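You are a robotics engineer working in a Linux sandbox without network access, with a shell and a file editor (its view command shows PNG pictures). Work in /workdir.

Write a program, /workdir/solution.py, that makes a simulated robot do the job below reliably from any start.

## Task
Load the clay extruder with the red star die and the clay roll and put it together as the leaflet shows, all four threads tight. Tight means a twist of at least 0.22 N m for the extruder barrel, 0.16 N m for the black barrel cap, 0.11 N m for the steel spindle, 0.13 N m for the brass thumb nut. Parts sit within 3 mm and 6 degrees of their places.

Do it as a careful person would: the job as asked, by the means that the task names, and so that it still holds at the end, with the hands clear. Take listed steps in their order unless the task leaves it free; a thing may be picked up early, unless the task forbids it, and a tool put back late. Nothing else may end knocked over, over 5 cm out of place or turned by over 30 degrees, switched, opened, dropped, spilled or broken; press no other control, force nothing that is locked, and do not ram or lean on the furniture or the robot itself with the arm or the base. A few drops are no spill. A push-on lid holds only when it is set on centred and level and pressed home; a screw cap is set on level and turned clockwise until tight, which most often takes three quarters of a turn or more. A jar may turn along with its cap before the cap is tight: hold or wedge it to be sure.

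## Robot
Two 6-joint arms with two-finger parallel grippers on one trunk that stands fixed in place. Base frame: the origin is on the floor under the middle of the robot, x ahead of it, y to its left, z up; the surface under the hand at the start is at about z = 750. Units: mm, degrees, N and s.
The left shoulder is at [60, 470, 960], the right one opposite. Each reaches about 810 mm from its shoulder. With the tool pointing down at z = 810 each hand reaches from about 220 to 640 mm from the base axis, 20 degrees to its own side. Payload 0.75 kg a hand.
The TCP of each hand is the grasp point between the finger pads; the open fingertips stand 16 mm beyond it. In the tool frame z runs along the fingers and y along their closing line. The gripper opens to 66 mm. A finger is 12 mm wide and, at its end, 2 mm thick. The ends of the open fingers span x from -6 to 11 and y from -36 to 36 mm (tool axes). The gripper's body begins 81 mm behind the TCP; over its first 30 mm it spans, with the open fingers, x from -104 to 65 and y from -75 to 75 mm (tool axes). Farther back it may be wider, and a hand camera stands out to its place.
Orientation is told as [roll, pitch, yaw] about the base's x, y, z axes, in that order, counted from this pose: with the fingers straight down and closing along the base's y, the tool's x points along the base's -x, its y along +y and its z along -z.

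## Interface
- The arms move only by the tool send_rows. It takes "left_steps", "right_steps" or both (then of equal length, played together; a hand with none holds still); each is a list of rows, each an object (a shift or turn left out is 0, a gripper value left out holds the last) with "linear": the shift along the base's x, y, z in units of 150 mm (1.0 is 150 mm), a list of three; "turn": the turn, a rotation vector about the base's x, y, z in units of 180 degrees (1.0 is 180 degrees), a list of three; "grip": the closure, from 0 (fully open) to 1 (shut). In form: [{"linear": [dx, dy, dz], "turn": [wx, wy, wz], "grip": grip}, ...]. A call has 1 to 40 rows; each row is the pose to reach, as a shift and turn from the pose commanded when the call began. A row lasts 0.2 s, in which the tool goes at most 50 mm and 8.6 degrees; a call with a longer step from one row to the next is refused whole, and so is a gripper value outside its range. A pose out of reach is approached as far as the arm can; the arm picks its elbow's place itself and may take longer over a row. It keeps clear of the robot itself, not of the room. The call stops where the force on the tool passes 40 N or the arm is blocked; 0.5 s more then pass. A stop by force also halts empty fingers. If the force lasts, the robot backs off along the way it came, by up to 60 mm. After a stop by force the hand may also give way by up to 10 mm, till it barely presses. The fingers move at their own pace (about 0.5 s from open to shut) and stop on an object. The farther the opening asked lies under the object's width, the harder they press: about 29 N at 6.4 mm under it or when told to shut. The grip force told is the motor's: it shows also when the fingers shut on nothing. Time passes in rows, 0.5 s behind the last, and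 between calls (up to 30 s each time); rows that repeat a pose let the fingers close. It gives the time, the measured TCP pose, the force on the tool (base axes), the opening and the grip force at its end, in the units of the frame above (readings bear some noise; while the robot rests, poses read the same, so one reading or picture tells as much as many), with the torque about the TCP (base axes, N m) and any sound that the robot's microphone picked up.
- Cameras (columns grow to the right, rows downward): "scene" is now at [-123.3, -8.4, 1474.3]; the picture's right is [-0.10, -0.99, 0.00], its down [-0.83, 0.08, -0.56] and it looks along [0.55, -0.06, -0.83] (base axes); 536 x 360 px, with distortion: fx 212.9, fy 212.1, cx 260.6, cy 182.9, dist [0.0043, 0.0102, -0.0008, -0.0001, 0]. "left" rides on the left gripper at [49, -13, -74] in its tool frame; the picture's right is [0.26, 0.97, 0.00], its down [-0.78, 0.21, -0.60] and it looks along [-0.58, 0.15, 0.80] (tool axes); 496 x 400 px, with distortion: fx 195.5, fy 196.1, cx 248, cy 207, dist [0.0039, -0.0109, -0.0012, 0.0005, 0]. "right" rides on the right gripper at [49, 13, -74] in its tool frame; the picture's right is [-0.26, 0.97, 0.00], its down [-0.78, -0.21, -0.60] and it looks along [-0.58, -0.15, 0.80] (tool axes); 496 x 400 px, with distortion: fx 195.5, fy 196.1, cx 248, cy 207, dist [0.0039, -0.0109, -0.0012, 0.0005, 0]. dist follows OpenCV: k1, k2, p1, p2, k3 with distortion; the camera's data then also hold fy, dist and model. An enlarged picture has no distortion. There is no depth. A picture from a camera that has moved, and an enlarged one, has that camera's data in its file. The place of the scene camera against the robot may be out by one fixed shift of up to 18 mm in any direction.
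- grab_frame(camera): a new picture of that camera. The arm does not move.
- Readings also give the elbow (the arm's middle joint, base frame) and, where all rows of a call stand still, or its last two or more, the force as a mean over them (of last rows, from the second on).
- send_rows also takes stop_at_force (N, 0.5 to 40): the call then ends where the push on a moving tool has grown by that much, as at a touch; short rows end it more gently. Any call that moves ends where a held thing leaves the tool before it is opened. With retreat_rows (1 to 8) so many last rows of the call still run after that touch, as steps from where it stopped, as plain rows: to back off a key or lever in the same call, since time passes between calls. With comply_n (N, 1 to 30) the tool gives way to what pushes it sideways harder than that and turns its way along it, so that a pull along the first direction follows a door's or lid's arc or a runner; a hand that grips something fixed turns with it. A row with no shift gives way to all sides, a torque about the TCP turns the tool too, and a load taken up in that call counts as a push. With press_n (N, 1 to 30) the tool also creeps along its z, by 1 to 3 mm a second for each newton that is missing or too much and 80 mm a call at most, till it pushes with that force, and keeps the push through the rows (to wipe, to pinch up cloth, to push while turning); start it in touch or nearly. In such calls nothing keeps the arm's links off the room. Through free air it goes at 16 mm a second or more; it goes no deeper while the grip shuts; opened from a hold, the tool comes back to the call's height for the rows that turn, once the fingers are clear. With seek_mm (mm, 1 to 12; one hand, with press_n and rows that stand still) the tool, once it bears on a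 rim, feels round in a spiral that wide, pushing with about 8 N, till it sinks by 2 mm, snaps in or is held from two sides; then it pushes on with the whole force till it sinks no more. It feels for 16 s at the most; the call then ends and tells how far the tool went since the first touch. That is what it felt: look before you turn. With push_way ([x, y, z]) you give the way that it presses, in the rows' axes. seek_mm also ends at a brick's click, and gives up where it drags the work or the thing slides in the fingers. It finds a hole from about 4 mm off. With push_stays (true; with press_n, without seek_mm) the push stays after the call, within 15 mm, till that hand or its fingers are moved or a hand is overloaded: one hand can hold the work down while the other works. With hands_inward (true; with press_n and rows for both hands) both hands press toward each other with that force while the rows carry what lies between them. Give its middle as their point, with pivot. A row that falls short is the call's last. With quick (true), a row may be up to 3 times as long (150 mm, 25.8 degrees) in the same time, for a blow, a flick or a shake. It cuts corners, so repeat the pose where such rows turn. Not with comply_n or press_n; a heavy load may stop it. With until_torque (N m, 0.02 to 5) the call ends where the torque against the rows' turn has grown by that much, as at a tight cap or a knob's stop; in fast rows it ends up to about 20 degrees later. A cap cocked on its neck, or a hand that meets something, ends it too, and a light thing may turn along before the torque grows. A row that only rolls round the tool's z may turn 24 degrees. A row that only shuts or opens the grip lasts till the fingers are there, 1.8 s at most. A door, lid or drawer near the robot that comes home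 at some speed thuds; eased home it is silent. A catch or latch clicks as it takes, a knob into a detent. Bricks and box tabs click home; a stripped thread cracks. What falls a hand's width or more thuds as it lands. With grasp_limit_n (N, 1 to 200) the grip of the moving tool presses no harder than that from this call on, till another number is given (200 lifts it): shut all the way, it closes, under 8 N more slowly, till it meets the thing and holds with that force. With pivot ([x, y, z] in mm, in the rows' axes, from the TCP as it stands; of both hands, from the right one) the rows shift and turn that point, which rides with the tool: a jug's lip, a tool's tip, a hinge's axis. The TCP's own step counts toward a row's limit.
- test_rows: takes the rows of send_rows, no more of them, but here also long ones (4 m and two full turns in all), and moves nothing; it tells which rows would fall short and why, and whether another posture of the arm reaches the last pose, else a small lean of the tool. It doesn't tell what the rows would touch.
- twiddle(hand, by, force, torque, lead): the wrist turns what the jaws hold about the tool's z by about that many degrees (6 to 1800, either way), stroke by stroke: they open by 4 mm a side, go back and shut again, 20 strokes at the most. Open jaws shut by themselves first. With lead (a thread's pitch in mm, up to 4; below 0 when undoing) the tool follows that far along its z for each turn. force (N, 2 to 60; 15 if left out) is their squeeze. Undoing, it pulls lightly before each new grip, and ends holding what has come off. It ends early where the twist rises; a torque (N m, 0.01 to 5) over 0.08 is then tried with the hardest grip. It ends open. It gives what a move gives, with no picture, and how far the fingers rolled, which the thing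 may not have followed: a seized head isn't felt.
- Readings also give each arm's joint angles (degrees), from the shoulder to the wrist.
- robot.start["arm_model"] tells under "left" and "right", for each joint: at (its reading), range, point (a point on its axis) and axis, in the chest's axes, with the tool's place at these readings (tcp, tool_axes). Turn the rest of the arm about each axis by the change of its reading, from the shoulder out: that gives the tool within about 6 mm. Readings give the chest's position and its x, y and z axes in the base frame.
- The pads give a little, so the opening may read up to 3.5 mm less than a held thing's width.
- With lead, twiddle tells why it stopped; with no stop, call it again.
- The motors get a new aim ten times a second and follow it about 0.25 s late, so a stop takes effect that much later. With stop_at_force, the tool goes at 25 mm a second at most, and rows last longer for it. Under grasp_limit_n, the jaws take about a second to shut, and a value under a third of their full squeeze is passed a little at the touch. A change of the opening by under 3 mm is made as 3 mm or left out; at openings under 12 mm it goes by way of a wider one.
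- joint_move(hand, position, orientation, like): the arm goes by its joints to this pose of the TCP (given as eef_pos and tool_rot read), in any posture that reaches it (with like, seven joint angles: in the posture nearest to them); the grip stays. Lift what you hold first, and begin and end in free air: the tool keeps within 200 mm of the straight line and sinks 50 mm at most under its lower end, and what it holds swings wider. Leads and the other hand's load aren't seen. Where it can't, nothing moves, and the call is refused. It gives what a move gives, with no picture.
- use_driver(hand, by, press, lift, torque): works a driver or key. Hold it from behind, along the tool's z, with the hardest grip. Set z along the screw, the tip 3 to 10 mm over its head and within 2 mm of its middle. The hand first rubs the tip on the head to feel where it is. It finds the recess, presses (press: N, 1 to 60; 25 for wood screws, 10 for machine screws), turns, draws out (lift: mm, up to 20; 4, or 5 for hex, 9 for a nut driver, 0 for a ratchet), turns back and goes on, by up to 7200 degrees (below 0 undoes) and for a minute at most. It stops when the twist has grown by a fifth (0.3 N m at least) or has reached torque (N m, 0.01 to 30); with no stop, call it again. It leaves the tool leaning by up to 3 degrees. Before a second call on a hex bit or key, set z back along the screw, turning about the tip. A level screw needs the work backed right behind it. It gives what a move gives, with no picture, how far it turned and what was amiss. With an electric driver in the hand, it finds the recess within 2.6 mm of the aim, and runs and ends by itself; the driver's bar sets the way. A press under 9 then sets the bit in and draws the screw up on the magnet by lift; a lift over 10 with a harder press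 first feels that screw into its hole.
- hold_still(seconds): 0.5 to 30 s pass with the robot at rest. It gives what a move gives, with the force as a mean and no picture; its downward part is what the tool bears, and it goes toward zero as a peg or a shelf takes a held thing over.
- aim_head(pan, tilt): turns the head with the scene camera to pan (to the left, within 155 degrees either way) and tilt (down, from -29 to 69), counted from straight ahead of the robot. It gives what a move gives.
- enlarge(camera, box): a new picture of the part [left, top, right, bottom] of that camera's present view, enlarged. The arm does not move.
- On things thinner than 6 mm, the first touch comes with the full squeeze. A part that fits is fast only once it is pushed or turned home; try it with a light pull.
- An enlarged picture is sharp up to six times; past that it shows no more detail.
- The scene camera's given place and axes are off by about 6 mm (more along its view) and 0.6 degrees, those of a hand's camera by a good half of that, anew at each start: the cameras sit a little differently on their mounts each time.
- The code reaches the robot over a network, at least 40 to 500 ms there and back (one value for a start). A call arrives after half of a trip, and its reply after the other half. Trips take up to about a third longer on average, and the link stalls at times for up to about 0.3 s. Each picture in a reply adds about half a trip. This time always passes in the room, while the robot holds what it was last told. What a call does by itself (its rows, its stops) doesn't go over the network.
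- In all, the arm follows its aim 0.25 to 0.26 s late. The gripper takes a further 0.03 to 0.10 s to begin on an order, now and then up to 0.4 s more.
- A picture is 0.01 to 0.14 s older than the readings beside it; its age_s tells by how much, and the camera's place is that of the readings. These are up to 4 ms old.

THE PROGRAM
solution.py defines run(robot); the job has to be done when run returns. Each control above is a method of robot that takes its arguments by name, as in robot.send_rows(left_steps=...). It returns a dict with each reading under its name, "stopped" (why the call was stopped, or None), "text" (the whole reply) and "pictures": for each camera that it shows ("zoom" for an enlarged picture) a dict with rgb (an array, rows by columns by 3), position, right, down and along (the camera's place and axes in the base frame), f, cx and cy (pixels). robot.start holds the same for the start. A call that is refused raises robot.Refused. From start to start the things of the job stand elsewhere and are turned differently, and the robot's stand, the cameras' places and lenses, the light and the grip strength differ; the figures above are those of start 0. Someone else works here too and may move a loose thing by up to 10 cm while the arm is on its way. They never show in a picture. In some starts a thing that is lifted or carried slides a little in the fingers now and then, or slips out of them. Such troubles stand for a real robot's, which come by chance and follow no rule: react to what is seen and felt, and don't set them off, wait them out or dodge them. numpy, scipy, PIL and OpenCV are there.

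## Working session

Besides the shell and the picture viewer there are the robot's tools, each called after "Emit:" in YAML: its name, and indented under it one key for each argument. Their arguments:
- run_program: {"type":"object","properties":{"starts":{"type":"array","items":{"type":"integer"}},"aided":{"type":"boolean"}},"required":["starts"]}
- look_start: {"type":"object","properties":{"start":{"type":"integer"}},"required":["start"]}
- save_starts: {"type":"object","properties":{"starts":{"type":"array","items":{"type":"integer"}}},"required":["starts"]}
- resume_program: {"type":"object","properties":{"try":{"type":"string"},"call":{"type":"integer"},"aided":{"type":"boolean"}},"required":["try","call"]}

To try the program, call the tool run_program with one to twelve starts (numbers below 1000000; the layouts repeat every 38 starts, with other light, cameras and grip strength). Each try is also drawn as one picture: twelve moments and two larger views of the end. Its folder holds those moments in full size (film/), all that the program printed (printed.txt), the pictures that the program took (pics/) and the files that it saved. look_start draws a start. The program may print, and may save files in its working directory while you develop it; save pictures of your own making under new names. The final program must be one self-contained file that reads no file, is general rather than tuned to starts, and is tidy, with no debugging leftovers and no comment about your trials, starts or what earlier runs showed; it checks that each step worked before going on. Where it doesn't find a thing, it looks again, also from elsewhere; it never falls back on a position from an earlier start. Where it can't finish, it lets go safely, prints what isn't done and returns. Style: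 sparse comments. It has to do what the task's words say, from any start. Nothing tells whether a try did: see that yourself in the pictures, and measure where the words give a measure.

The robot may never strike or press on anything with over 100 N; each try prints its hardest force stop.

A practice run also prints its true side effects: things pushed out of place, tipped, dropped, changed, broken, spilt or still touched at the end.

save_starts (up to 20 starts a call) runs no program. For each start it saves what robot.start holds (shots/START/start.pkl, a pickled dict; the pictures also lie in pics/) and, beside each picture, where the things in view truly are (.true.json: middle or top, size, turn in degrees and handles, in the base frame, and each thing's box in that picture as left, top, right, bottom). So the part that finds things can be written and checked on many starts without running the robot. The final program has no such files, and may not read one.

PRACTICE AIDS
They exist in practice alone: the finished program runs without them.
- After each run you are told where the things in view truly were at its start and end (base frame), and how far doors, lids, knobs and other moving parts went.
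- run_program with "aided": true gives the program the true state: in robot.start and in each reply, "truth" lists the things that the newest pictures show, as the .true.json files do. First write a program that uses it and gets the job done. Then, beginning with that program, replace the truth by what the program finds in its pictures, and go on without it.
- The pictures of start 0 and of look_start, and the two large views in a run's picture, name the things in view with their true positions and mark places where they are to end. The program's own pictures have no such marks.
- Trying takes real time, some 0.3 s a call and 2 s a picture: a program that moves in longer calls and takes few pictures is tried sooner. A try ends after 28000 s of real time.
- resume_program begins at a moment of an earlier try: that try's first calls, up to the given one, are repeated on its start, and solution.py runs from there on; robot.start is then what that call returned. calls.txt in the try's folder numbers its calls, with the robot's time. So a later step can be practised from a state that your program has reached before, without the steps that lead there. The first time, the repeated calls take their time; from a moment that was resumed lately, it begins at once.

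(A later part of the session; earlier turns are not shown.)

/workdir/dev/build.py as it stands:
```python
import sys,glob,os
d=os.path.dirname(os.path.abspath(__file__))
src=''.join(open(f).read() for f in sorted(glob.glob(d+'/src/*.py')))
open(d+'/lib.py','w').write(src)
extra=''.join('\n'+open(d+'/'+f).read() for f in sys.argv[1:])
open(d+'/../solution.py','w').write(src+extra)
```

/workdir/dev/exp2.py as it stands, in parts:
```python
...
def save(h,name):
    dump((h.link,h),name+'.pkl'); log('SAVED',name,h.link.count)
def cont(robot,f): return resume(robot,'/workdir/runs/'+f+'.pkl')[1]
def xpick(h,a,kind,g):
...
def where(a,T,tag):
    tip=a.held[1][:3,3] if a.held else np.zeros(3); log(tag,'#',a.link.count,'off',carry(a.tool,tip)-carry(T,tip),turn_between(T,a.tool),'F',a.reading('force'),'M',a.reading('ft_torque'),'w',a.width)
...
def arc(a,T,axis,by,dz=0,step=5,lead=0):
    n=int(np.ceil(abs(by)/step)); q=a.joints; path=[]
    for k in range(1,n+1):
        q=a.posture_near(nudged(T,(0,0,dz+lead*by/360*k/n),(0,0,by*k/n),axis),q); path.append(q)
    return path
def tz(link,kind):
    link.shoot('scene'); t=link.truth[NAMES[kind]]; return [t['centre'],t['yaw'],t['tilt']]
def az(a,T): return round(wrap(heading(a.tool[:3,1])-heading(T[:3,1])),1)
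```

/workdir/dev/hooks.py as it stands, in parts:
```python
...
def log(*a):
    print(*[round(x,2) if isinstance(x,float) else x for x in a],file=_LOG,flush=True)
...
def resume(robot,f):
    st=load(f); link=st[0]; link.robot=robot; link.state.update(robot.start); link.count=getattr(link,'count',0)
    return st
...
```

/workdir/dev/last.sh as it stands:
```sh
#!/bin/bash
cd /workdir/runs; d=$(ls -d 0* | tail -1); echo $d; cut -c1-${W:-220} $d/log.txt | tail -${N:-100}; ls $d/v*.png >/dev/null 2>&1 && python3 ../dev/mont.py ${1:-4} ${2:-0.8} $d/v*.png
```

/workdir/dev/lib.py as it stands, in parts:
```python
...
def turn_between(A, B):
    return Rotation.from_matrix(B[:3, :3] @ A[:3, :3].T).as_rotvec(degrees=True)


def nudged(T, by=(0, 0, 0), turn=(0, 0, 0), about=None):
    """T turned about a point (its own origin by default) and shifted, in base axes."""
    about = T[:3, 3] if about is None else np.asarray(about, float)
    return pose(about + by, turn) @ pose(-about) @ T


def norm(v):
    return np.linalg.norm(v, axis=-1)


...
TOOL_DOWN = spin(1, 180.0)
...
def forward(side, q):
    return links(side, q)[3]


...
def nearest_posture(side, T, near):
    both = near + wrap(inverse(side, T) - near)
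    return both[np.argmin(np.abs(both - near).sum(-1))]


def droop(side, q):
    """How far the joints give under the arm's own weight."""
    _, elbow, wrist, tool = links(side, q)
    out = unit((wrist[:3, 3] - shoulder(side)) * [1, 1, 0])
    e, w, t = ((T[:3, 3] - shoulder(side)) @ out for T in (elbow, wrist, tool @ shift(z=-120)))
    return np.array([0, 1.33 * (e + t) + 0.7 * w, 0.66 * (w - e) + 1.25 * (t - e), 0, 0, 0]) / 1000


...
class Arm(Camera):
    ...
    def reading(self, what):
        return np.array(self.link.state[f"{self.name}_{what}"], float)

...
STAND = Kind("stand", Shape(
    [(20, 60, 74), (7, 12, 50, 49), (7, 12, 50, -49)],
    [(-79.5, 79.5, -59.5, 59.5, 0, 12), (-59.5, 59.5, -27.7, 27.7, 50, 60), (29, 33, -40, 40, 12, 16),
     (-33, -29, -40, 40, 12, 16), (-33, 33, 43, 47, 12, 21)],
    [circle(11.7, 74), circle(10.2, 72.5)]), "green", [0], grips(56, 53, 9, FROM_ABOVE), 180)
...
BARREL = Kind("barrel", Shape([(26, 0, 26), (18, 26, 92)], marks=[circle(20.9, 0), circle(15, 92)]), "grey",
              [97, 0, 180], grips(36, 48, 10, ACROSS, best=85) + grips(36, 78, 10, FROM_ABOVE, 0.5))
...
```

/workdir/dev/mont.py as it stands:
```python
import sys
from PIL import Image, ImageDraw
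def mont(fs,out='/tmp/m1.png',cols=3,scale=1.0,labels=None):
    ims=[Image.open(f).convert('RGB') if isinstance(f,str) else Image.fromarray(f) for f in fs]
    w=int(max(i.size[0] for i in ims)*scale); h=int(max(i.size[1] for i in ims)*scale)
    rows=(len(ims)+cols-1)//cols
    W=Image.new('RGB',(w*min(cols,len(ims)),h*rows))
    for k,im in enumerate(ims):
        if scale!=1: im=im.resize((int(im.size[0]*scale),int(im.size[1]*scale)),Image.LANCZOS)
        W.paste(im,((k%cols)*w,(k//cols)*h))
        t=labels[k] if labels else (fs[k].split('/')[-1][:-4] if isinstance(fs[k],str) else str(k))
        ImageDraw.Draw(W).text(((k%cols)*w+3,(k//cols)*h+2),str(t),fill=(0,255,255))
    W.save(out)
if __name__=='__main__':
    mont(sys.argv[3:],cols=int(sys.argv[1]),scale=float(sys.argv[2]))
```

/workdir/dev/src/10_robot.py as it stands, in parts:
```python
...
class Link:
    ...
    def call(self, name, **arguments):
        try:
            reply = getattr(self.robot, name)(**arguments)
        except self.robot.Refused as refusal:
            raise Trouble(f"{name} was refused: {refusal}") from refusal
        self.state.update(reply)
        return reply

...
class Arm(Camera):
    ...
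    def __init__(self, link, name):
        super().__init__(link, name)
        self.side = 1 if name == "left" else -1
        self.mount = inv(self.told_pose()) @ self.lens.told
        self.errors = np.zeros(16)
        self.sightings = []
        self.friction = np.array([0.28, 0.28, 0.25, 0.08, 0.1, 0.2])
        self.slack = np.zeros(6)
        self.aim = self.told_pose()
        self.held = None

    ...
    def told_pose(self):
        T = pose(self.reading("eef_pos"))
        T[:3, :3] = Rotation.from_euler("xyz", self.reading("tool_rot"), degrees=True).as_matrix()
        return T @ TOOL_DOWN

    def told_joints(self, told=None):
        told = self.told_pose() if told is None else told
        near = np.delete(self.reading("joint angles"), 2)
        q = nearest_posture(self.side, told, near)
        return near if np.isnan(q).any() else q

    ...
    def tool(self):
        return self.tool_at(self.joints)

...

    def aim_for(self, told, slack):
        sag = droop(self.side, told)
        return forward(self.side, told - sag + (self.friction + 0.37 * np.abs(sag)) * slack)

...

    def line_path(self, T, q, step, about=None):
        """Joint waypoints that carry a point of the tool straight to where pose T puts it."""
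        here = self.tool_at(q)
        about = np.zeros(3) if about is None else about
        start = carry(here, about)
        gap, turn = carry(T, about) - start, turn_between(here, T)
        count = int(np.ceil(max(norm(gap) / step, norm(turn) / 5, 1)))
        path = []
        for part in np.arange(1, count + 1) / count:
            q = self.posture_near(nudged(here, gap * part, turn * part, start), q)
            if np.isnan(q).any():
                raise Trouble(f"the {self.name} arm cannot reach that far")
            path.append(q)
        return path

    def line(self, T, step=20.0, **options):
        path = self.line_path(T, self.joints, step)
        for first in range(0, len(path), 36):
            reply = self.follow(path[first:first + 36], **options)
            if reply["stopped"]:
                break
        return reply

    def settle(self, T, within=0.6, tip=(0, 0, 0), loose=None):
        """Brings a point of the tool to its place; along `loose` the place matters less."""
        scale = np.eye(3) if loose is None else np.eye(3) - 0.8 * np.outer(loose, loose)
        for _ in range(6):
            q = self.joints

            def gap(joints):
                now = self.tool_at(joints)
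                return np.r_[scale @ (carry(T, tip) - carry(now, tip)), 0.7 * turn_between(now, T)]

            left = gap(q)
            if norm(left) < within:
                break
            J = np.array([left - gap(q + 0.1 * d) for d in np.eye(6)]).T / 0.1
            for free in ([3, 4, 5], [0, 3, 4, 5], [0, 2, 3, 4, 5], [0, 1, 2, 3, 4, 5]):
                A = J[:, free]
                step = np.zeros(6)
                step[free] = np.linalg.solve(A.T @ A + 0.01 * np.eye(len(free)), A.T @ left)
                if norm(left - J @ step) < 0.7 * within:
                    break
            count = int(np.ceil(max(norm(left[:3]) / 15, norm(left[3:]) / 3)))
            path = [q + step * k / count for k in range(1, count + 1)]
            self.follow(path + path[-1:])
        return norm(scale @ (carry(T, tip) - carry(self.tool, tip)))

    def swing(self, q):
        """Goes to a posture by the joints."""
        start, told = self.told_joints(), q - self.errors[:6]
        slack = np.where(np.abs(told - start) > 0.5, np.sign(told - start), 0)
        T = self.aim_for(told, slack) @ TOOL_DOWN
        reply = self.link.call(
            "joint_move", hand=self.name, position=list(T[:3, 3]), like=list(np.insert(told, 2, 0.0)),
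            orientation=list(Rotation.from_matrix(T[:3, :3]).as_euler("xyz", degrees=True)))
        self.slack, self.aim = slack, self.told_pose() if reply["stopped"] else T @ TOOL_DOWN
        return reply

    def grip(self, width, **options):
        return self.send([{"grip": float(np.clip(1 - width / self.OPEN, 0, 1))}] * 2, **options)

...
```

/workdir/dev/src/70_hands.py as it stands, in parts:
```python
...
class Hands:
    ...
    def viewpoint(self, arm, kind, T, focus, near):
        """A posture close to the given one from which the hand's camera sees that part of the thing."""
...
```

View /workdir/runs/019_start6/film.png

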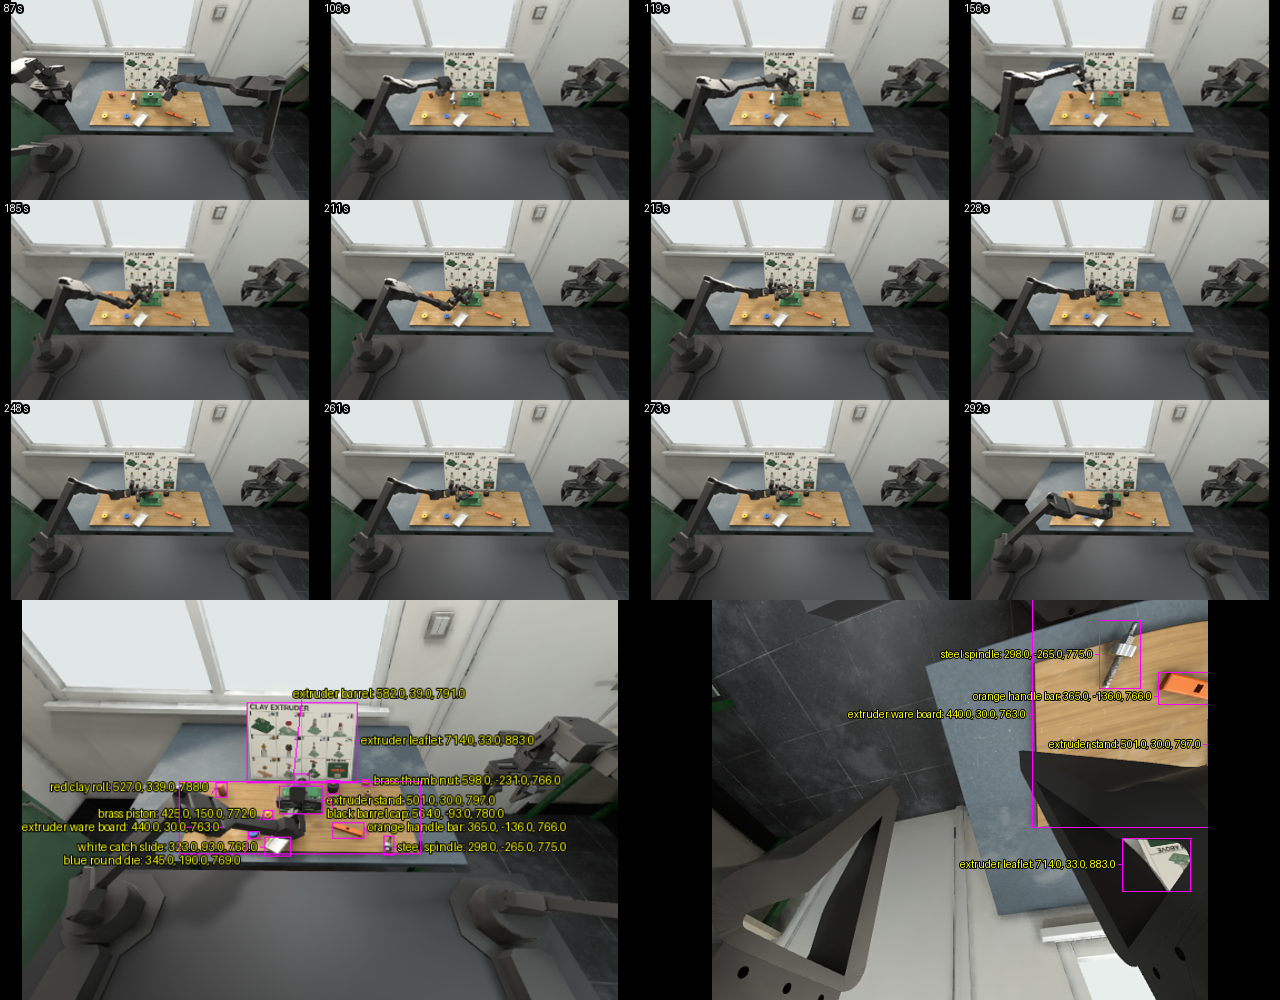

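```bash
cd /workdir/dev; python3 - <<'E'
s=open('src/10_robot.py').read()
a=s.index("    def aim_for(self, told, slack):"); b=s.index("    def line_path(")
s=s[:a]+'''    def command(self, told, slack):
        """The joint commands under which the arm rests there, each joint led by its friction."""
        sag = droop(self.side, told)
        return told - sag + (self.friction + 0.37 * np.abs(sag)) * slack + self.bias

    def strain(self):
        """How far each joint's command lies beyond the one that would just hold it where it is."""
        told = self.told_joints()
        return np.nan_to_num(nearest_posture(self.side, self.aim, told) - self.command(told, self.slack))

    def send(self, rows, **options):
        reply = self.link.call("send_rows", **{f"{self.name}_steps": rows}, **options)
        if reply["stopped"]:
            self.aim, self.slack = self.told_pose(), np.zeros(6)
        return reply

    def follow(self, path, touching=False, **options):
        """Plays joint waypoints. In free air it first takes up what the last move fell short by."""
        start = at = self.told_joints()
        before = slack = self.slack
        if not touching:
            self.bias = np.clip(self.bias + self.strain() * np.abs(slack), -1.2, 1.2)
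        aims = [self.aim]
        for q in np.array(path) - self.errors[:6]:
            moves = np.abs(q - at) > self.LEAST_STEP
            slack, at = np.where(moves, np.sign(q - at), slack), np.where(moves, q, at)
            last, T = aims[-1], forward(self.side, self.command(at, slack))
            gap, turn = T[:3, 3] - last[:3, 3], turn_between(last, T)
            count = int(max(norm(gap) / 45, norm(turn) / 8)) + 1
            aims += [nudged(last, gap * k / count, turn * k / count) for k in range(1, count + 1)]
        for first in range(1, len(aims), 36):
            batch, origin = aims[first:first + 36], self.aim
            self.aim, self.slack = batch[-1], slack
            reply = self.send([{"linear": list((T[:3, 3] - origin[:3, 3]) / 150),
                                "turn": list(turn_between(origin, T) / 180)} for T in batch], **options)
            if reply["stopped"]:
                return reply
        if not touching:
            turned_back = (slack * before < 0) & (np.abs(at - start) > 0.7)
            short = np.clip((at - self.told_joints()) * slack, -0.4, 0.4)
            self.friction[:3] = np.clip(self.friction + 0.15 * short * turned_back, 0.1, 0.5)[:3]
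        return reply

    def relax(self):
        """Stops pushing on whatever the hand touches."""
        self.slack = np.zeros(6)
        return self.follow([self.joints] * 2, touching=True)

'''+s[b:]
a=s.index("    def line(self, T, step=20.0"); b=s.index("    def settle(")
s=s[:a]+'''    def line(self, T, step=20.0, **options):
        return self.follow(self.line_path(T, self.joints, step), **options)

'''+s[b:]
s=s.replace("T = self.aim_for(told, slack) @ TOOL_DOWN","self.bias = np.zeros(6)\n        T = forward(self.side, self.command(told, slack)) @ TOOL_DOWN")
s=s.replace("        self.slack = np.zeros(6)\n        self.aim = self.told_pose()","        self.slack, self.bias = np.zeros(6), np.zeros(6)\n        self.aim = self.told_pose()")
open('src/10_robot.py','w').write(s)
s=open('exp2.py').read()
s=s.replace("def cont(robot,f): return resume(robot,'/workdir/runs/'+f+'.pkl')[1]","""Arm.bias=np.zeros(6)
def cont(robot,f): return resume(robot,'/workdir/runs/'+f+'.pkl')[1]""")
open('exp2.py','w').write(s)
E
cat > t11.py <<'E'
def run(robot):
    h=cont(robot,'018_start6/b'); L,R=h.arms; a=L; link=h.link; room=h.room; T=h.T; axis=room.places[STAND][:3,3]
    a.follow([a.joints]); log(a.bias)
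    for z in (18,14,10,6,3):
        a.follow(a.line_path(nudged(T,(0,0,z)),a.joints,2),touching=True); where(a,T,f'down {z}'); log(a.strain())
    log(tz(link,BARREL))
    z=a.tool[2,3]-T[2,3]; th=0
    for k in range(8):
        T0=nudged(T,(0,0,z),(0,0,th),axis)
        r=a.follow(arc(a,T0,axis,-40-th,-3),touching=True,until_torque=.3); where(a,nudged(T,turn=(0,0,az(a,T)),about=axis),f'stroke {k} az {az(a,T)}'); log(tz(link,BARREL),a.strain())
        if r['stopped']: break
        a.relax(); a.grip(64); z=min(z,a.tool[2,3]-T[2,3]+1); where(a,nudged(T,turn=(0,0,az(a,T)),about=axis),'open')
        a.follow(arc(a,nudged(T,(0,0,z),(0,0,-40),axis),axis,80),touching=True); th=40; where(a,nudged(T,turn=(0,0,az(a,T)),about=axis),'back'); a.settle(nudged(T,(0,0,z),(0,0,th),axis),1.2); a.grip(0)
        if a.width<30: break
    save(h,'e')
E
python3 build.py hooks.py exp.py exp2.py t11.py
```

```text
(no output)
```

Emit:
resume_program:
  try: "018_start6"
  call: 143
  aided: true

```text
start 6: the program ran to its end; ended at 289 s after 57 calls; force stops 0; side effects: ex barrel is still touched; picture: runs/020_start6/film.png
truly, at the start (base frame, mm): extruder stand middle [500.0, 30.0, 797.0], turned -90.0 degrees; red star die middle [555.0, 256.0, 769.0], turned 133.0 degrees; red clay roll middle [527.0, 339.0, 788.0], turned 54.0 degrees; brass piston middle [425.0, 150.0, 772.0], turned 0.0 degrees; orange handle bar middle [365.0, -136.0, 766.0], turned 69.0 degrees; white catch slide middle [323.0, 93.0, 768.0], turned 59.0 degrees; extruder barrel middle [506.0, 156.0, 783.0], turned 6.0 degrees; black barrel cap middle [564.0, -93.0, 780.0], turned -175.0 degrees; steel spindle middle [298.0, -268.0, 775.0], turned -19.0 degrees;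 brass thumb nut middle [598.0, -231.0, 766.0], turned -148.0 degrees; blue round die middle [345.0, 190.0, 769.0], turned -90.0 degrees; extruder ware board middle [440.0, 30.0, 763.0], turned -90.0 degrees; yellow square die middle [345.0, 340.0, 769.0], turned -90.0 degrees; extruder leaflet middle [711.0, 33.0, 883.0], turned -91.0 degrees
truly, at the end (base frame, mm): extruder stand middle [500.0, 30.0, 797.0], turned -90.0 degrees; red clay roll middle [527.0, 339.0, 788.0], turned 54.0 degrees; brass piston middle [425.0, 150.0, 772.0], turned 0.0 degrees; orange handle bar middle [365.0, -136.0, 766.0], turned 69.0 degrees; white catch slide middle [323.0, 93.0, 768.0], turned 59.0 degrees; extruder barrel middle [500.0, 30.0, 871.0], turned -113.0 degrees; black barrel cap middle [564.0, -93.0, 780.0], turned -175.0 degrees; steel spindle middle [298.0, -265.0, 775.0], turned 68.0 degrees; brass thumb nut middle [598.0, -231.0, 766.0], turned -148.0 degrees; extruder ware board middle [440.0, 30.0, 763.0], turned -90.0 degrees; extruder leaflet middle [711.0, 33.0, 883.0], turned -91.0 degrees; blue round die middle [345.0, 190.0, 769.0], turned -90.0 degrees; yellow square die middle [345.0, 340.0, 769.0], turned -90.0 degrees
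```

```bash
cd /workdir/dev; ./last.sh 4 0.7
```

```text
020_start6
[ 0.   -0.22  0.11 -0.33 -0.54  0.37]
down 18 # 145 off [-0.05  1.19 17.13] [0.02 0.49 0.22] F [-6.   7.6  4.7] M [ 0.25  0.11 -0.05] w 35.3
[ 0.02  0.13 -0.17 -0.23 -0.32 -0.2 ]
down 14 # 146 off [-1.11  0.29 13.46] [ 0.02  0.19 -0.18] F [-5.9  6.4  5.1] M [0.1  0.22 0.  ] w 35.3
[-0.02  0.09 -0.23  0.23 -0.02 -0.26]
down 10 # 147 off [-1.44  0.11  9.78] [ 0.04 -0.01 -0.28] F [-6.5  6.9  5.1] M [0.14 0.15 0.01] w 35.3
[-0.02  0.09 -0.28  0.34  0.15 -0.15]
down 6 # 148 off [-0.83  0.43  7.19] [-0.16  0.01 -0.08] F [-2.7  3.9  5.6] M [0.11 0.32 0.  ] w 35.3
[ 0.01  0.23 -0.3   0.12  0.17 -0.19]
down 3 # 149 off [-0.42  0.02  7.04] [-0.49 -0.34 -0.09] F [-6.8  7.2  7. ] M [0.13 0.31 0.03] w 35.3
[ 0.    0.39 -0.31  0.14  0.5  -0.14]
[[500.0, 30.0, 874.0], 130.0, 0]
stroke 0 az -39.8 # 151 off [0.31 0.54 6.84] [-0.21  0.4  -0.05] F [-8.1  3.4  5.1] M [0.   0.13 0.18] w 35.3
[[500.0, 30.0, 874.0], 90.0, 0] [ 0.07  0.36 -0.2  -0.12  0.01 -0.5 ]
open # 154 off [-1.34  0.43  7.35] [-0.23  0.42 -0.05] F [-0.8  0.4 -1.8] M [ 0.13 -0.05  0.15] w 64.4
back # 155 off [ 0.76  0.31 10.52] [-0.25 -0.48  0.  ] F [-4.8 10.6  5.8] M [-0.06  0.07 -0.15] w 64.4
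stroke 1 az -39.8 # 158 off [ 0.3  -1.85  5.65] [-0.32  0.37  0.05] F [-9.   3.7  6.5] M [0.   0.14 0.18] w 34.9
[[500.0, 30.0, 874.0], 9.0, 0] [-0.19  0.02  0.16 -0.51 -0.12 -0.33]
open # 161 off [ 0.67 -2.05  6.16] [-0.42  0.18  0.05] F [-2.9  2.2  0.3] M [0.2  0.1  0.04] w 64.1
back # 162 off [-1.3   0.43  6.37] [-0.17  0.16  0.01] F [-5.  11.6  5.1] M [-0.07  0.07 -0.1 ] w 64.1
stroke 2 az -39.7 # 165 off [ 0.86 -0.93  5.73] [-0.17  0.21  0.05] F [-10.9   6.7   6.8] M [0.11 0.35 0.18] w 35.3
[[500.0, 30.0, 873.0], -71.0, 0] [-0.11  0.14  0.03 -0.44 -0.22 -0.17]
open # 168 off [ 2.43 -1.07  5.86] [-0.3  -0.22 -0.05] F [-1.6  1.6 -1.6] M [-0.17  0.07  0.  ] w 64.4
back # 169 off [ 1.15 -0.35  6.9 ] [-0.07 -0.14  0.01] F [-5.3 11.7  6.1] M [-0.1   0.04 -0.13] w 64.4
stroke 3 az -39.7 # 171 off [ 1.11 -2.82  6.55] [-0.27 -0.11 -0.05] F [-8.8  3.6  7. ] M [0.03 0.24 0.19] w 34.6
[[500.0, 30.0, 873.0], -152.0, 0] [-0.27  0.06  0.37 -0.48 -0.28 -0.05]
open # 174 off [ 1.82 -3.06  7.27] [-0.31 -0.59 -0.05] F [-3.2  2.4  0.9] M [0.13 0.01 0.02] w 63.7
back # 175 off [ 0.49 -0.41  6.6 ] [ 0.18 -0.19  0.01] F [-4.6 11.3  5.6] M [-0.07  0.07 -0.17] w 63.7
stroke 4 az -39.8 # 177 off [ 0.84 -2.02  5.57] [-0.5  -0.03  0.04] F [-9.2  2.1  6. ] M [0.09 0.36 0.18] w 35.3
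[[500.0, 30.0, 872.0], 128.0, 0] [-0.18 -0.11  0.27 -0.63  0.09  0.11]
open # 180 off [ 0.9  -2.19  6.08] [-0.57 -0.1   0.04] F [-4.7  2.7  1.5] M [0.16 0.11 0.1 ] w 64.4
back # 181 off [ 0.7  -0.37  6.99] [0.13 0.02 0.01] F [-5.5 11.1  5. ] M [-0.07  0.08 -0.16] w 64.4
stroke 5 az -40.0 # 183 off [ 1.08 -2.83  6.4 ] [-0.71 -0.09  0.04] F [-8.9  3.9  7.6] M [0.   0.35 0.15] w 34.9
[[500.0, 30.0, 872.0], 47.0, 0] [-0.18 -0.24  0.59 -0.53  0.29 -0.05]
open # 186 off [ 1.5  -3.14  6.81] [-0.71 -0.24 -0.05] F [-6.5  4.9  1.5] M [ 0.14  0.08 -0.02] w 63.7
back # 187 off [0.61 0.04 6.79] [ 0.   -0.08  0.01] F [-4.6 12.2  4.9] M [-0.05  0.07 -0.18] w 63.7
stroke 6 az -40.1 # 189 off [ 0.76 -2.09  5.79] [-0.67  0.17  0.04] F [-10.1   5.4   5.9] M [-0.14  0.36  0.09] w 35.3
[[500.0, 30.0, 871.0], -33.0, 0] [-0.09 -0.27  0.55 -0.34  0.36 -0.33]
open # 192 off [ 0.8  -2.25  6.09] [-0.63  0.12  0.04] F [-4.3  1.5  0. ] M [0.16 0.12 0.08] w 64.1
back # 193 off [ 0.34 -0.48  6.9 ] [0.2 0.1 0. ] F [-5.9 11.8  5.9] M [-0.07  0.11 -0.18] w 64.1
stroke 7 az -39.8 # 195 off [ 0.5  -1.51  5.95] [-0.26  0.02 -0.05] F [-9.7  3.7  5.9] M [0.02 0.4  0.18] w 35.3
[[500.0, 30.0, 871.0], -113.0, 0] [-0.14  0.08  0.15 -0.34 -0.07 -0.09]
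open # 198 off [ 0.56 -1.59  6.36] [-0.35 -0.17 -0.05] F [-0.5  0.9 -0.3] M [0.17 0.08 0.03] w 64.4
back # 199 off [ 0.7  -0.4   6.91] [ 0.19 -0.19  0.  ] F [-5.4 12.1  5.3] M [-0.05  0.06 -0.12] w 64.4
SAVED e 200
```

```bash
cd /workdir/dev
cat > t11.py <<'E'
def run(robot):
    h=cont(robot,'020_start6/e'); L,R=h.arms; a=L; link=h.link; room=h.room; T=h.T; axis=room.places[STAND][:3,3]
    z=a.tool[2,3]-T[2,3]; th=40; lim=.2
    for k in range(14):
        T0=nudged(T,(0,0,z),(0,0,th),axis)
        r=a.follow(arc(a,T0,axis,-40-th,-2,step=4),touching=True,until_torque=lim); b=az(a,T)
        log(k,lim,'#',link.count,'az',b,'M',a.reading('ft_torque'),'F',a.reading('force'),a.strain(),tz(link,BARREL))
        if r['stopped']:
            if lim==.2: save(h,'f')
            lim+=.15
            if lim>.9: break
        a.relax(); a.grip(64)
        a.follow(arc(a,nudged(T,(0,0,z),(0,0,b),axis),axis,40-b),touching=True); th=40; a.settle(nudged(T,(0,0,z),(0,0,th),axis),1.2); a.grip(0)
        if a.width<30: break
E
python3 build.py hooks.py exp.py exp2.py t11.py
```

```text
(no output)
```

Emit:
resume_program:
  try: "020_start6"
  call: 200
  aided: true

```text
start 6: the program ran to its end; ended at 427 s after 69 calls; force stops 0; side effects: ex barrel is still touched; picture: runs/021_start6/film.png
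truly, at the start (base frame, mm): extruder stand middle [500.0, 30.0, 797.0], turned -90.0 degrees; red star die middle [555.0, 256.0, 769.0], turned 133.0 degrees; red clay roll middle [527.0, 339.0, 788.0], turned 54.0 degrees; brass piston middle [425.0, 150.0, 772.0], turned 0.0 degrees; orange handle bar middle [365.0, -136.0, 766.0], turned 69.0 degrees; white catch slide middle [323.0, 93.0, 768.0], turned 59.0 degrees; extruder barrel middle [506.0, 156.0, 783.0], turned 6.0 degrees; black barrel cap middle [564.0, -93.0, 780.0], turned -175.0 degrees; steel spindle middle [298.0, -268.0, 775.0], turned -19.0 degrees; brass thumb nut middle [598.0, -231.0, 766.0], turned -148.0 degrees; blue round die middle [345.0, 190.0, 769.0], turned -90.0 degrees; extruder ware board middle [440.0, 30.0, 763.0], turned -90.0 degrees; yellow square die middle [345.0, 340.0, 769.0], turned -90.0 degrees; extruder leaflet middle [711.0, 33.0, 883.0], turned -91.0 degrees
truly, at the end (base frame, mm): extruder stand middle [473.0, 35.0, 797.0], turned -106.0 degrees; red star die middle [473.0, 36.0, 835.0], turned 18.0 degrees; red clay roll middle [527.0, 339.0, 788.0], turned 54.0 degrees; orange handle bar middle [365.0, -136.0, 766.0], turned 69.0 degrees; white catch slide middle [323.0, 93.0, 768.0], turned 59.0 degrees; extruder barrel middle [473.0, 35.0, 868.0], turned 108.0 degrees; black barrel cap middle [564.0, -93.0, 780.0], turned -175.0 degrees; steel spindle middle [297.0, -265.0, 775.0], turned 68.0 degrees; brass thumb nut middle [598.0, -231.0, 766.0], turned -148.0 degrees; extruder ware board middle [440.0, 30.0, 763.0], turned -90.0 degrees; extruder leaflet middle [711.0, 33.0, 883.0], turned -91.0 degrees; blue round die middle [345.0, 190.0,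 769.0], turned -90.0 degrees; yellow square die middle [345.0, 340.0, 769.0], turned -90.0 degrees
```

```bash
cd /workdir/dev; ./last.sh 4 0.7
```

```text
021_start6
0 0.2 # 201 az -39.6 M [0.11 0.37 0.22] F [-8.4  1.3  5.4] [-0.28 -0.    0.14 -0.76 -0.28  0.17] [[500.0, 30.0, 871.0], 169.0, 0]
1 0.2 # 207 az -39.7 M [0.07 0.39 0.22] F [-9.   3.1  5.7] [-0.19 -0.01  0.1  -0.61 -0.13  0.12] [[500.0, 30.0, 870.0], 89.0, 0]
2 0.2 # 213 az -39.6 M [0.15 0.21 0.17] F [-8.2  2.5  5.1] [-0.25  0.04  0.21 -0.57 -0.3   0.04] [[500.0, 30.0, 870.0], 9.0, 0]
3 0.2 # 219 az -39.9 M [-0.08  0.16  0.15] F [-9.1  3.9  6.1] [-0.09 -0.13  0.17 -0.5   0.25  0.14] [[500.0, 30.0, 869.0], -72.0, 0]
4 0.2 # 225 az -39.7 M [-0.08  0.18  0.09] F [-8.1  1.5  4.4] [-0.24 -0.06  0.16 -0.77  0.    0.26] [[500.0, 30.0, 869.0], -153.0, 0]
5 0.2 # 231 az -39.5 M [0.1  0.22 0.45] F [-8.4  2.1  5.1] [-0.26  0.25 -0.24 -0.68 -0.52  0.28] [[500.0, 30.0, 868.0], 128.0, 0]
   # 237 send_rows stopped: stopped in row 3 (left hand): the torque grew by the amount asked; the commanded pose is now the measured one
6 0.2 # 237 az 35.4 M [-0.19  0.17 -0.37] F [1.7 4.3 3.1] [-0.02  1.12  1.04 -0.14  0.31  0.37] [[500.0, 31.0, 868.0], 126.0, 0]
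SAVED f 238
   # 246 send_rows stopped: stopped in row 12 (left hand): the torque grew by the amount asked; the commanded pose is now the measured one
7 0.35 # 246 az -5.5 M [-0.15 -0.16 -0.56] F [ 4.6 -3.2 -2.7] [ 0.42  0.97 -0.8   1.2  -1.14 -0.55] [[489.0, 32.0, 868.0], 119.0, 0]
   # 255 send_rows stopped: stopped in row 13 (left hand): the torque grew by the amount asked; the commanded pose is now the measured one
8 0.5 # 255 az -9.7 M [ 0.04 -0.08 -0.17] F [ 1.4  0.4 -2.1] [-0.1   0.78 -0.64 -0.29 -0.65 -1.07] [[481.0, 35.0, 868.0], 114.0, 0]
   # 263 send_rows stopped: stopped in row 20 (left hand): the torque grew by the amount asked; the commanded pose is now the measured one
9 0.65 # 263 az -41.2 M [ 0.98  0.38 -0.11] F [ 4.6 -0.6 -0.7] [-0.01  0.58 -0.15 -0.09 -0.52 -1.1 ] [[472.0, 37.0, 868.0], 108.0, 0]
```

```bash
cd /workdir/dev; cat > t11.py <<'E'
def run(robot):
    h=cont(robot,'021_start6/f'); L,R=h.arms; a=L; link=h.link; room=h.room; T=h.T; axis=room.places[STAND][:3,3]
    z=3
    for lim in (8,15,200):
        a.relax(); a.grip(64); b=az(a,T)
        a.follow(arc(a,nudged(T,(0,0,z),(0,0,b),axis),axis,36-b),touching=True); a.settle(nudged(T,(0,0,z),(0,0,36),axis),1.)
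        a.follow(arc(a,nudged(T,(0,0,z),(0,0,36),axis),axis,-6,step=3),touching=True); log('free M',a.reading('ft_torque'),a.strain())
        a.grip(0,grasp_limit_n=lim); log('lim',lim,a.reading('gripper_force'),a.width); th=30
        for d in (2,2,2,2,4,8,12):
            a.follow(arc(a,nudged(T,(0,0,z),(0,0,th),axis),axis,-d,step=2),touching=True); th-=d
            t=tz(link,BARREL); log(th,az(a,T),'M',a.reading('ft_torque'),'F',a.reading('force').round(),a.strain().round(1),(a.tool[:3,3]-nudged(T,(0,0,z),(0,0,th),axis)[:3,3]).round(1),t[0][:2],t[1],link.truth['extruder stand']['yaw'])
E
python3 build.py hooks.py exp.py exp2.py t11.py
```

```text
(no output)
```

Emit:
resume_program:
  try: "021_start6"
  call: 238
  aided: true

```text
start 6: the program ran to its end; ended at 425 s after 61 calls; force stops 0; side effects: ex barrel is still touched; picture: runs/022_start6/film.png
truly, at the start (base frame, mm): extruder stand middle [500.0, 30.0, 797.0], turned -90.0 degrees; red star die middle [555.0, 256.0, 769.0], turned 133.0 degrees; red clay roll middle [527.0, 339.0, 788.0], turned 54.0 degrees; brass piston middle [425.0, 150.0, 772.0], turned 0.0 degrees; orange handle bar middle [365.0, -136.0, 766.0], turned 69.0 degrees; white catch slide middle [323.0, 93.0, 768.0], turned 59.0 degrees; extruder barrel middle [506.0, 156.0, 783.0], turned 6.0 degrees; black barrel cap middle [564.0, -93.0, 780.0], turned -175.0 degrees; steel spindle middle [298.0, -268.0, 775.0], turned -19.0 degrees; brass thumb nut middle [598.0, -231.0, 766.0], turned -148.0 degrees; blue round die middle [345.0, 190.0, 769.0], turned -90.0 degrees; extruder ware board middle [440.0, 30.0, 763.0], turned -90.0 degrees; yellow square die middle [345.0, 340.0, 769.0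], turned -90.0 degrees; extruder leaflet middle [711.0, 33.0, 883.0], turned -91.0 degrees
truly, at the end (base frame, mm): extruder stand middle [488.0, 35.0, 797.0], turned -95.0 degrees; red clay roll middle [527.0, 339.0, 788.0], turned 54.0 degrees; brass piston middle [425.0, 150.0, 772.0], turned 0.0 degrees; orange handle bar middle [365.0, -136.0, 766.0], turned 69.0 degrees; white catch slide middle [323.0, 93.0, 768.0], turned 59.0 degrees; extruder barrel middle [488.0, 35.0, 868.0], turned 118.0 degrees; black barrel cap middle [564.0, -93.0, 780.0], turned -175.0 degrees; steel spindle middle [297.0, -264.0, 775.0], turned 68.0 degrees; brass thumb nut middle [598.0, -231.0, 766.0], turned -148.0 degrees; extruder ware board middle [440.0, 30.0, 763.0], turned -90.0 degrees; extruder leaflet middle [711.0, 33.0, 883.0], turned -91.0 degrees; blue round die middle [345.0, 190.0, 769.0], turned -90.0 degrees; yellow square die middle [345.0, 340.0, 769.0], turned -90.0 degrees
```

```bash
cd /workdir/dev; ./last.sh 4 0.7
```

```text
022_start6
free M [ 0.07 -0.12  0.13] [ 0.12  0.13  0.06 -0.3  -0.26 -0.11]
lim 8 4.7 35.6
28 27.7 M [-0.08 -0.16  0.24] F [ 10. -15.  -5.] [ 0.2  0.3 -0.2  0.3 -0.5 -0.4] [1.1 0.2 0.7] [499.0, 31.0] 126.0 -90.0
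26 26.2 M [ 0.   -0.15  0.29] F [  8. -13.  -3.] [ 0.1  0.1  0.1 -0.2 -0.2 -0.2] [0.9 0.2 0.7] [499.0, 31.0] 126.0 -90.0
24 24.1 M [0.14 0.16 0.12] F [  8. -11.  -2.] [ 0.1  0.2  0.1 -0.3 -0.5 -0.2] [0.9 0.1 0.7] [499.0, 31.0] 126.0 -90.0
22 22.2 M [-0.06 -0.14  0.27] F [  8. -14.  -4.] [-0.   0.4 -0.  -0.7 -0.8  0.1] [0.4 0.1 0.7] [499.0, 31.0] 126.0 -90.0
18 18.0 M [-0.07 -0.21  0.2 ] F [  6. -12.  -2.] [-0.   0.6 -0.5 -0.3 -0.8 -0.5] [-0.8  0.7  0.8] [499.0, 31.0] 126.0 -90.0
10 10.4 M [-0.05 -0.18  0.36] F [  7. -11.  -2.] [-0.3  0.6 -0.7 -0.9 -0.4 -0.5] [-2.   1.6  0.6] [499.0, 31.0] 126.0 -90.0
-2 -1.4 M [0.16 0.   0.03] F [ 11. -13.  -2.] [-0.4  0.9 -0.7 -1.1 -1.2 -0.5] [-1.9  0.9  0.5] [498.0, 32.0] 126.0 -91.0
free M [ 0.04 -0.08  0.16] [-0.03 -0.15  0.43 -0.67  0.06  0.06]
lim 15 15.9 34.6
28 28.3 M [ 0.02 -0.21  0.29] F [  8. -12.  -3.] [ 0.  -0.   0.3 -0.5 -0.2 -0. ] [ 1.2  0.4 -0.2] [498.0, 32.0] 126.0 -91.0
26 26.7 M [ 0.   -0.19  0.35] F [ 12. -17.  -5.] [-0.1 -0.2  0.6 -1.  -0.1  0.2] [1.5 0.1 0. ] [498.0, 32.0] 125.0 -91.0
24 24.2 M [ 0.   -0.14  0.3 ] F [ 13. -16.  -5.] [ 0.2  0.1  0.3 -0.4 -0.7 -0.3] [ 2.1  0.1 -0. ] [497.0, 32.0] 125.0 -91.0
22 22.4 M [-0.13 -0.13  0.35] F [ 14. -18.  -6.] [ 0.1 -0.1  0.6 -0.6 -0.4 -0.1] [ 2.2 -0.2  0. ] [497.0, 32.0] 125.0 -91.0
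18 18.5 M [-0.06 -0.2   0.47] F [ 13. -17.  -6.] [-0.1  0.1  0.5 -1.  -0.8 -0. ] [ 1.5 -0.6  0. ] [496.0, 32.0] 125.0 -91.0
10 10.3 M [-0.02 -0.22  0.37] F [ 11. -15.  -5.] [-0.3  0.4 -0.1 -0.9 -1.1 -0.3] [-0.8 -0.6 -0. ] [494.0, 33.0] 124.0 -92.0
-2 -1.4 M [ 0.04 -0.13  0.28] F [ 12. -16.  -4.] [-0.7  0.5 -0.4 -1.6 -0.9 -0.1] [-2.9 -1.5 -0. ] [493.0, 33.0] 123.0 -93.0
free M [ 0.07 -0.08  0.16] [-0.07 -0.12  0.47 -0.89 -0.    0.2 ]
lim 200 32.0 32.0
28 28.5 M [-0.01 -0.06  0.51] F [  9. -14.  -2.] [ 0.  -0.2  0.5 -0.6  0.1 -0.2] [ 1.4  0.5 -0.3] [493.0, 33.0] 123.0 -93.0
26 26.6 M [-0.08 -0.08  0.59] F [ 10. -16.  -4.] [-0.   0.1  0.4 -1.  -0.6  0.1] [1.6 0.3 0. ] [493.0, 33.0] 123.0 -93.0
24 24.4 M [-0.01 -0.18  0.54] F [ 12. -16.  -4.] [ 0.1 -0.1  0.5 -0.6 -0.3 -0.3] [ 1.9 -0.1  0.1] [492.0, 33.0] 123.0 -93.0
22 22.3 M [-0.1  -0.24  0.52] F [ 13. -18.  -6.] [-0.   0.1  0.3 -0.8 -0.7 -0.1] [ 1.1 -0.3  0. ] [491.0, 34.0] 122.0 -93.0
18 18.4 M [-0.08 -0.28  0.61] F [ 12. -18.  -4.] [-0.2  0.1  0.4 -1.  -0.7 -0. ] [ 0.4 -1.   0.1] [490.0, 34.0] 122.0 -94.0
10 10.2 M [-0.06 -0.21  0.6 ] F [ 12. -16.  -4.] [-0.5  0.3 -0.2 -1.  -0.6 -0.4] [-2.6 -1.5 -0.2] [488.0, 35.0] 119.0 -95.0
-2 -1.8 M [ 0.1  -0.15  0.51] F [ 10. -14.  -4.] [-0.9  0.5 -0.4 -1.3 -0.6 -0.2] [-4.6 -2.9  0.1] [488.0, 35.0] 118.0 -95.0
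```

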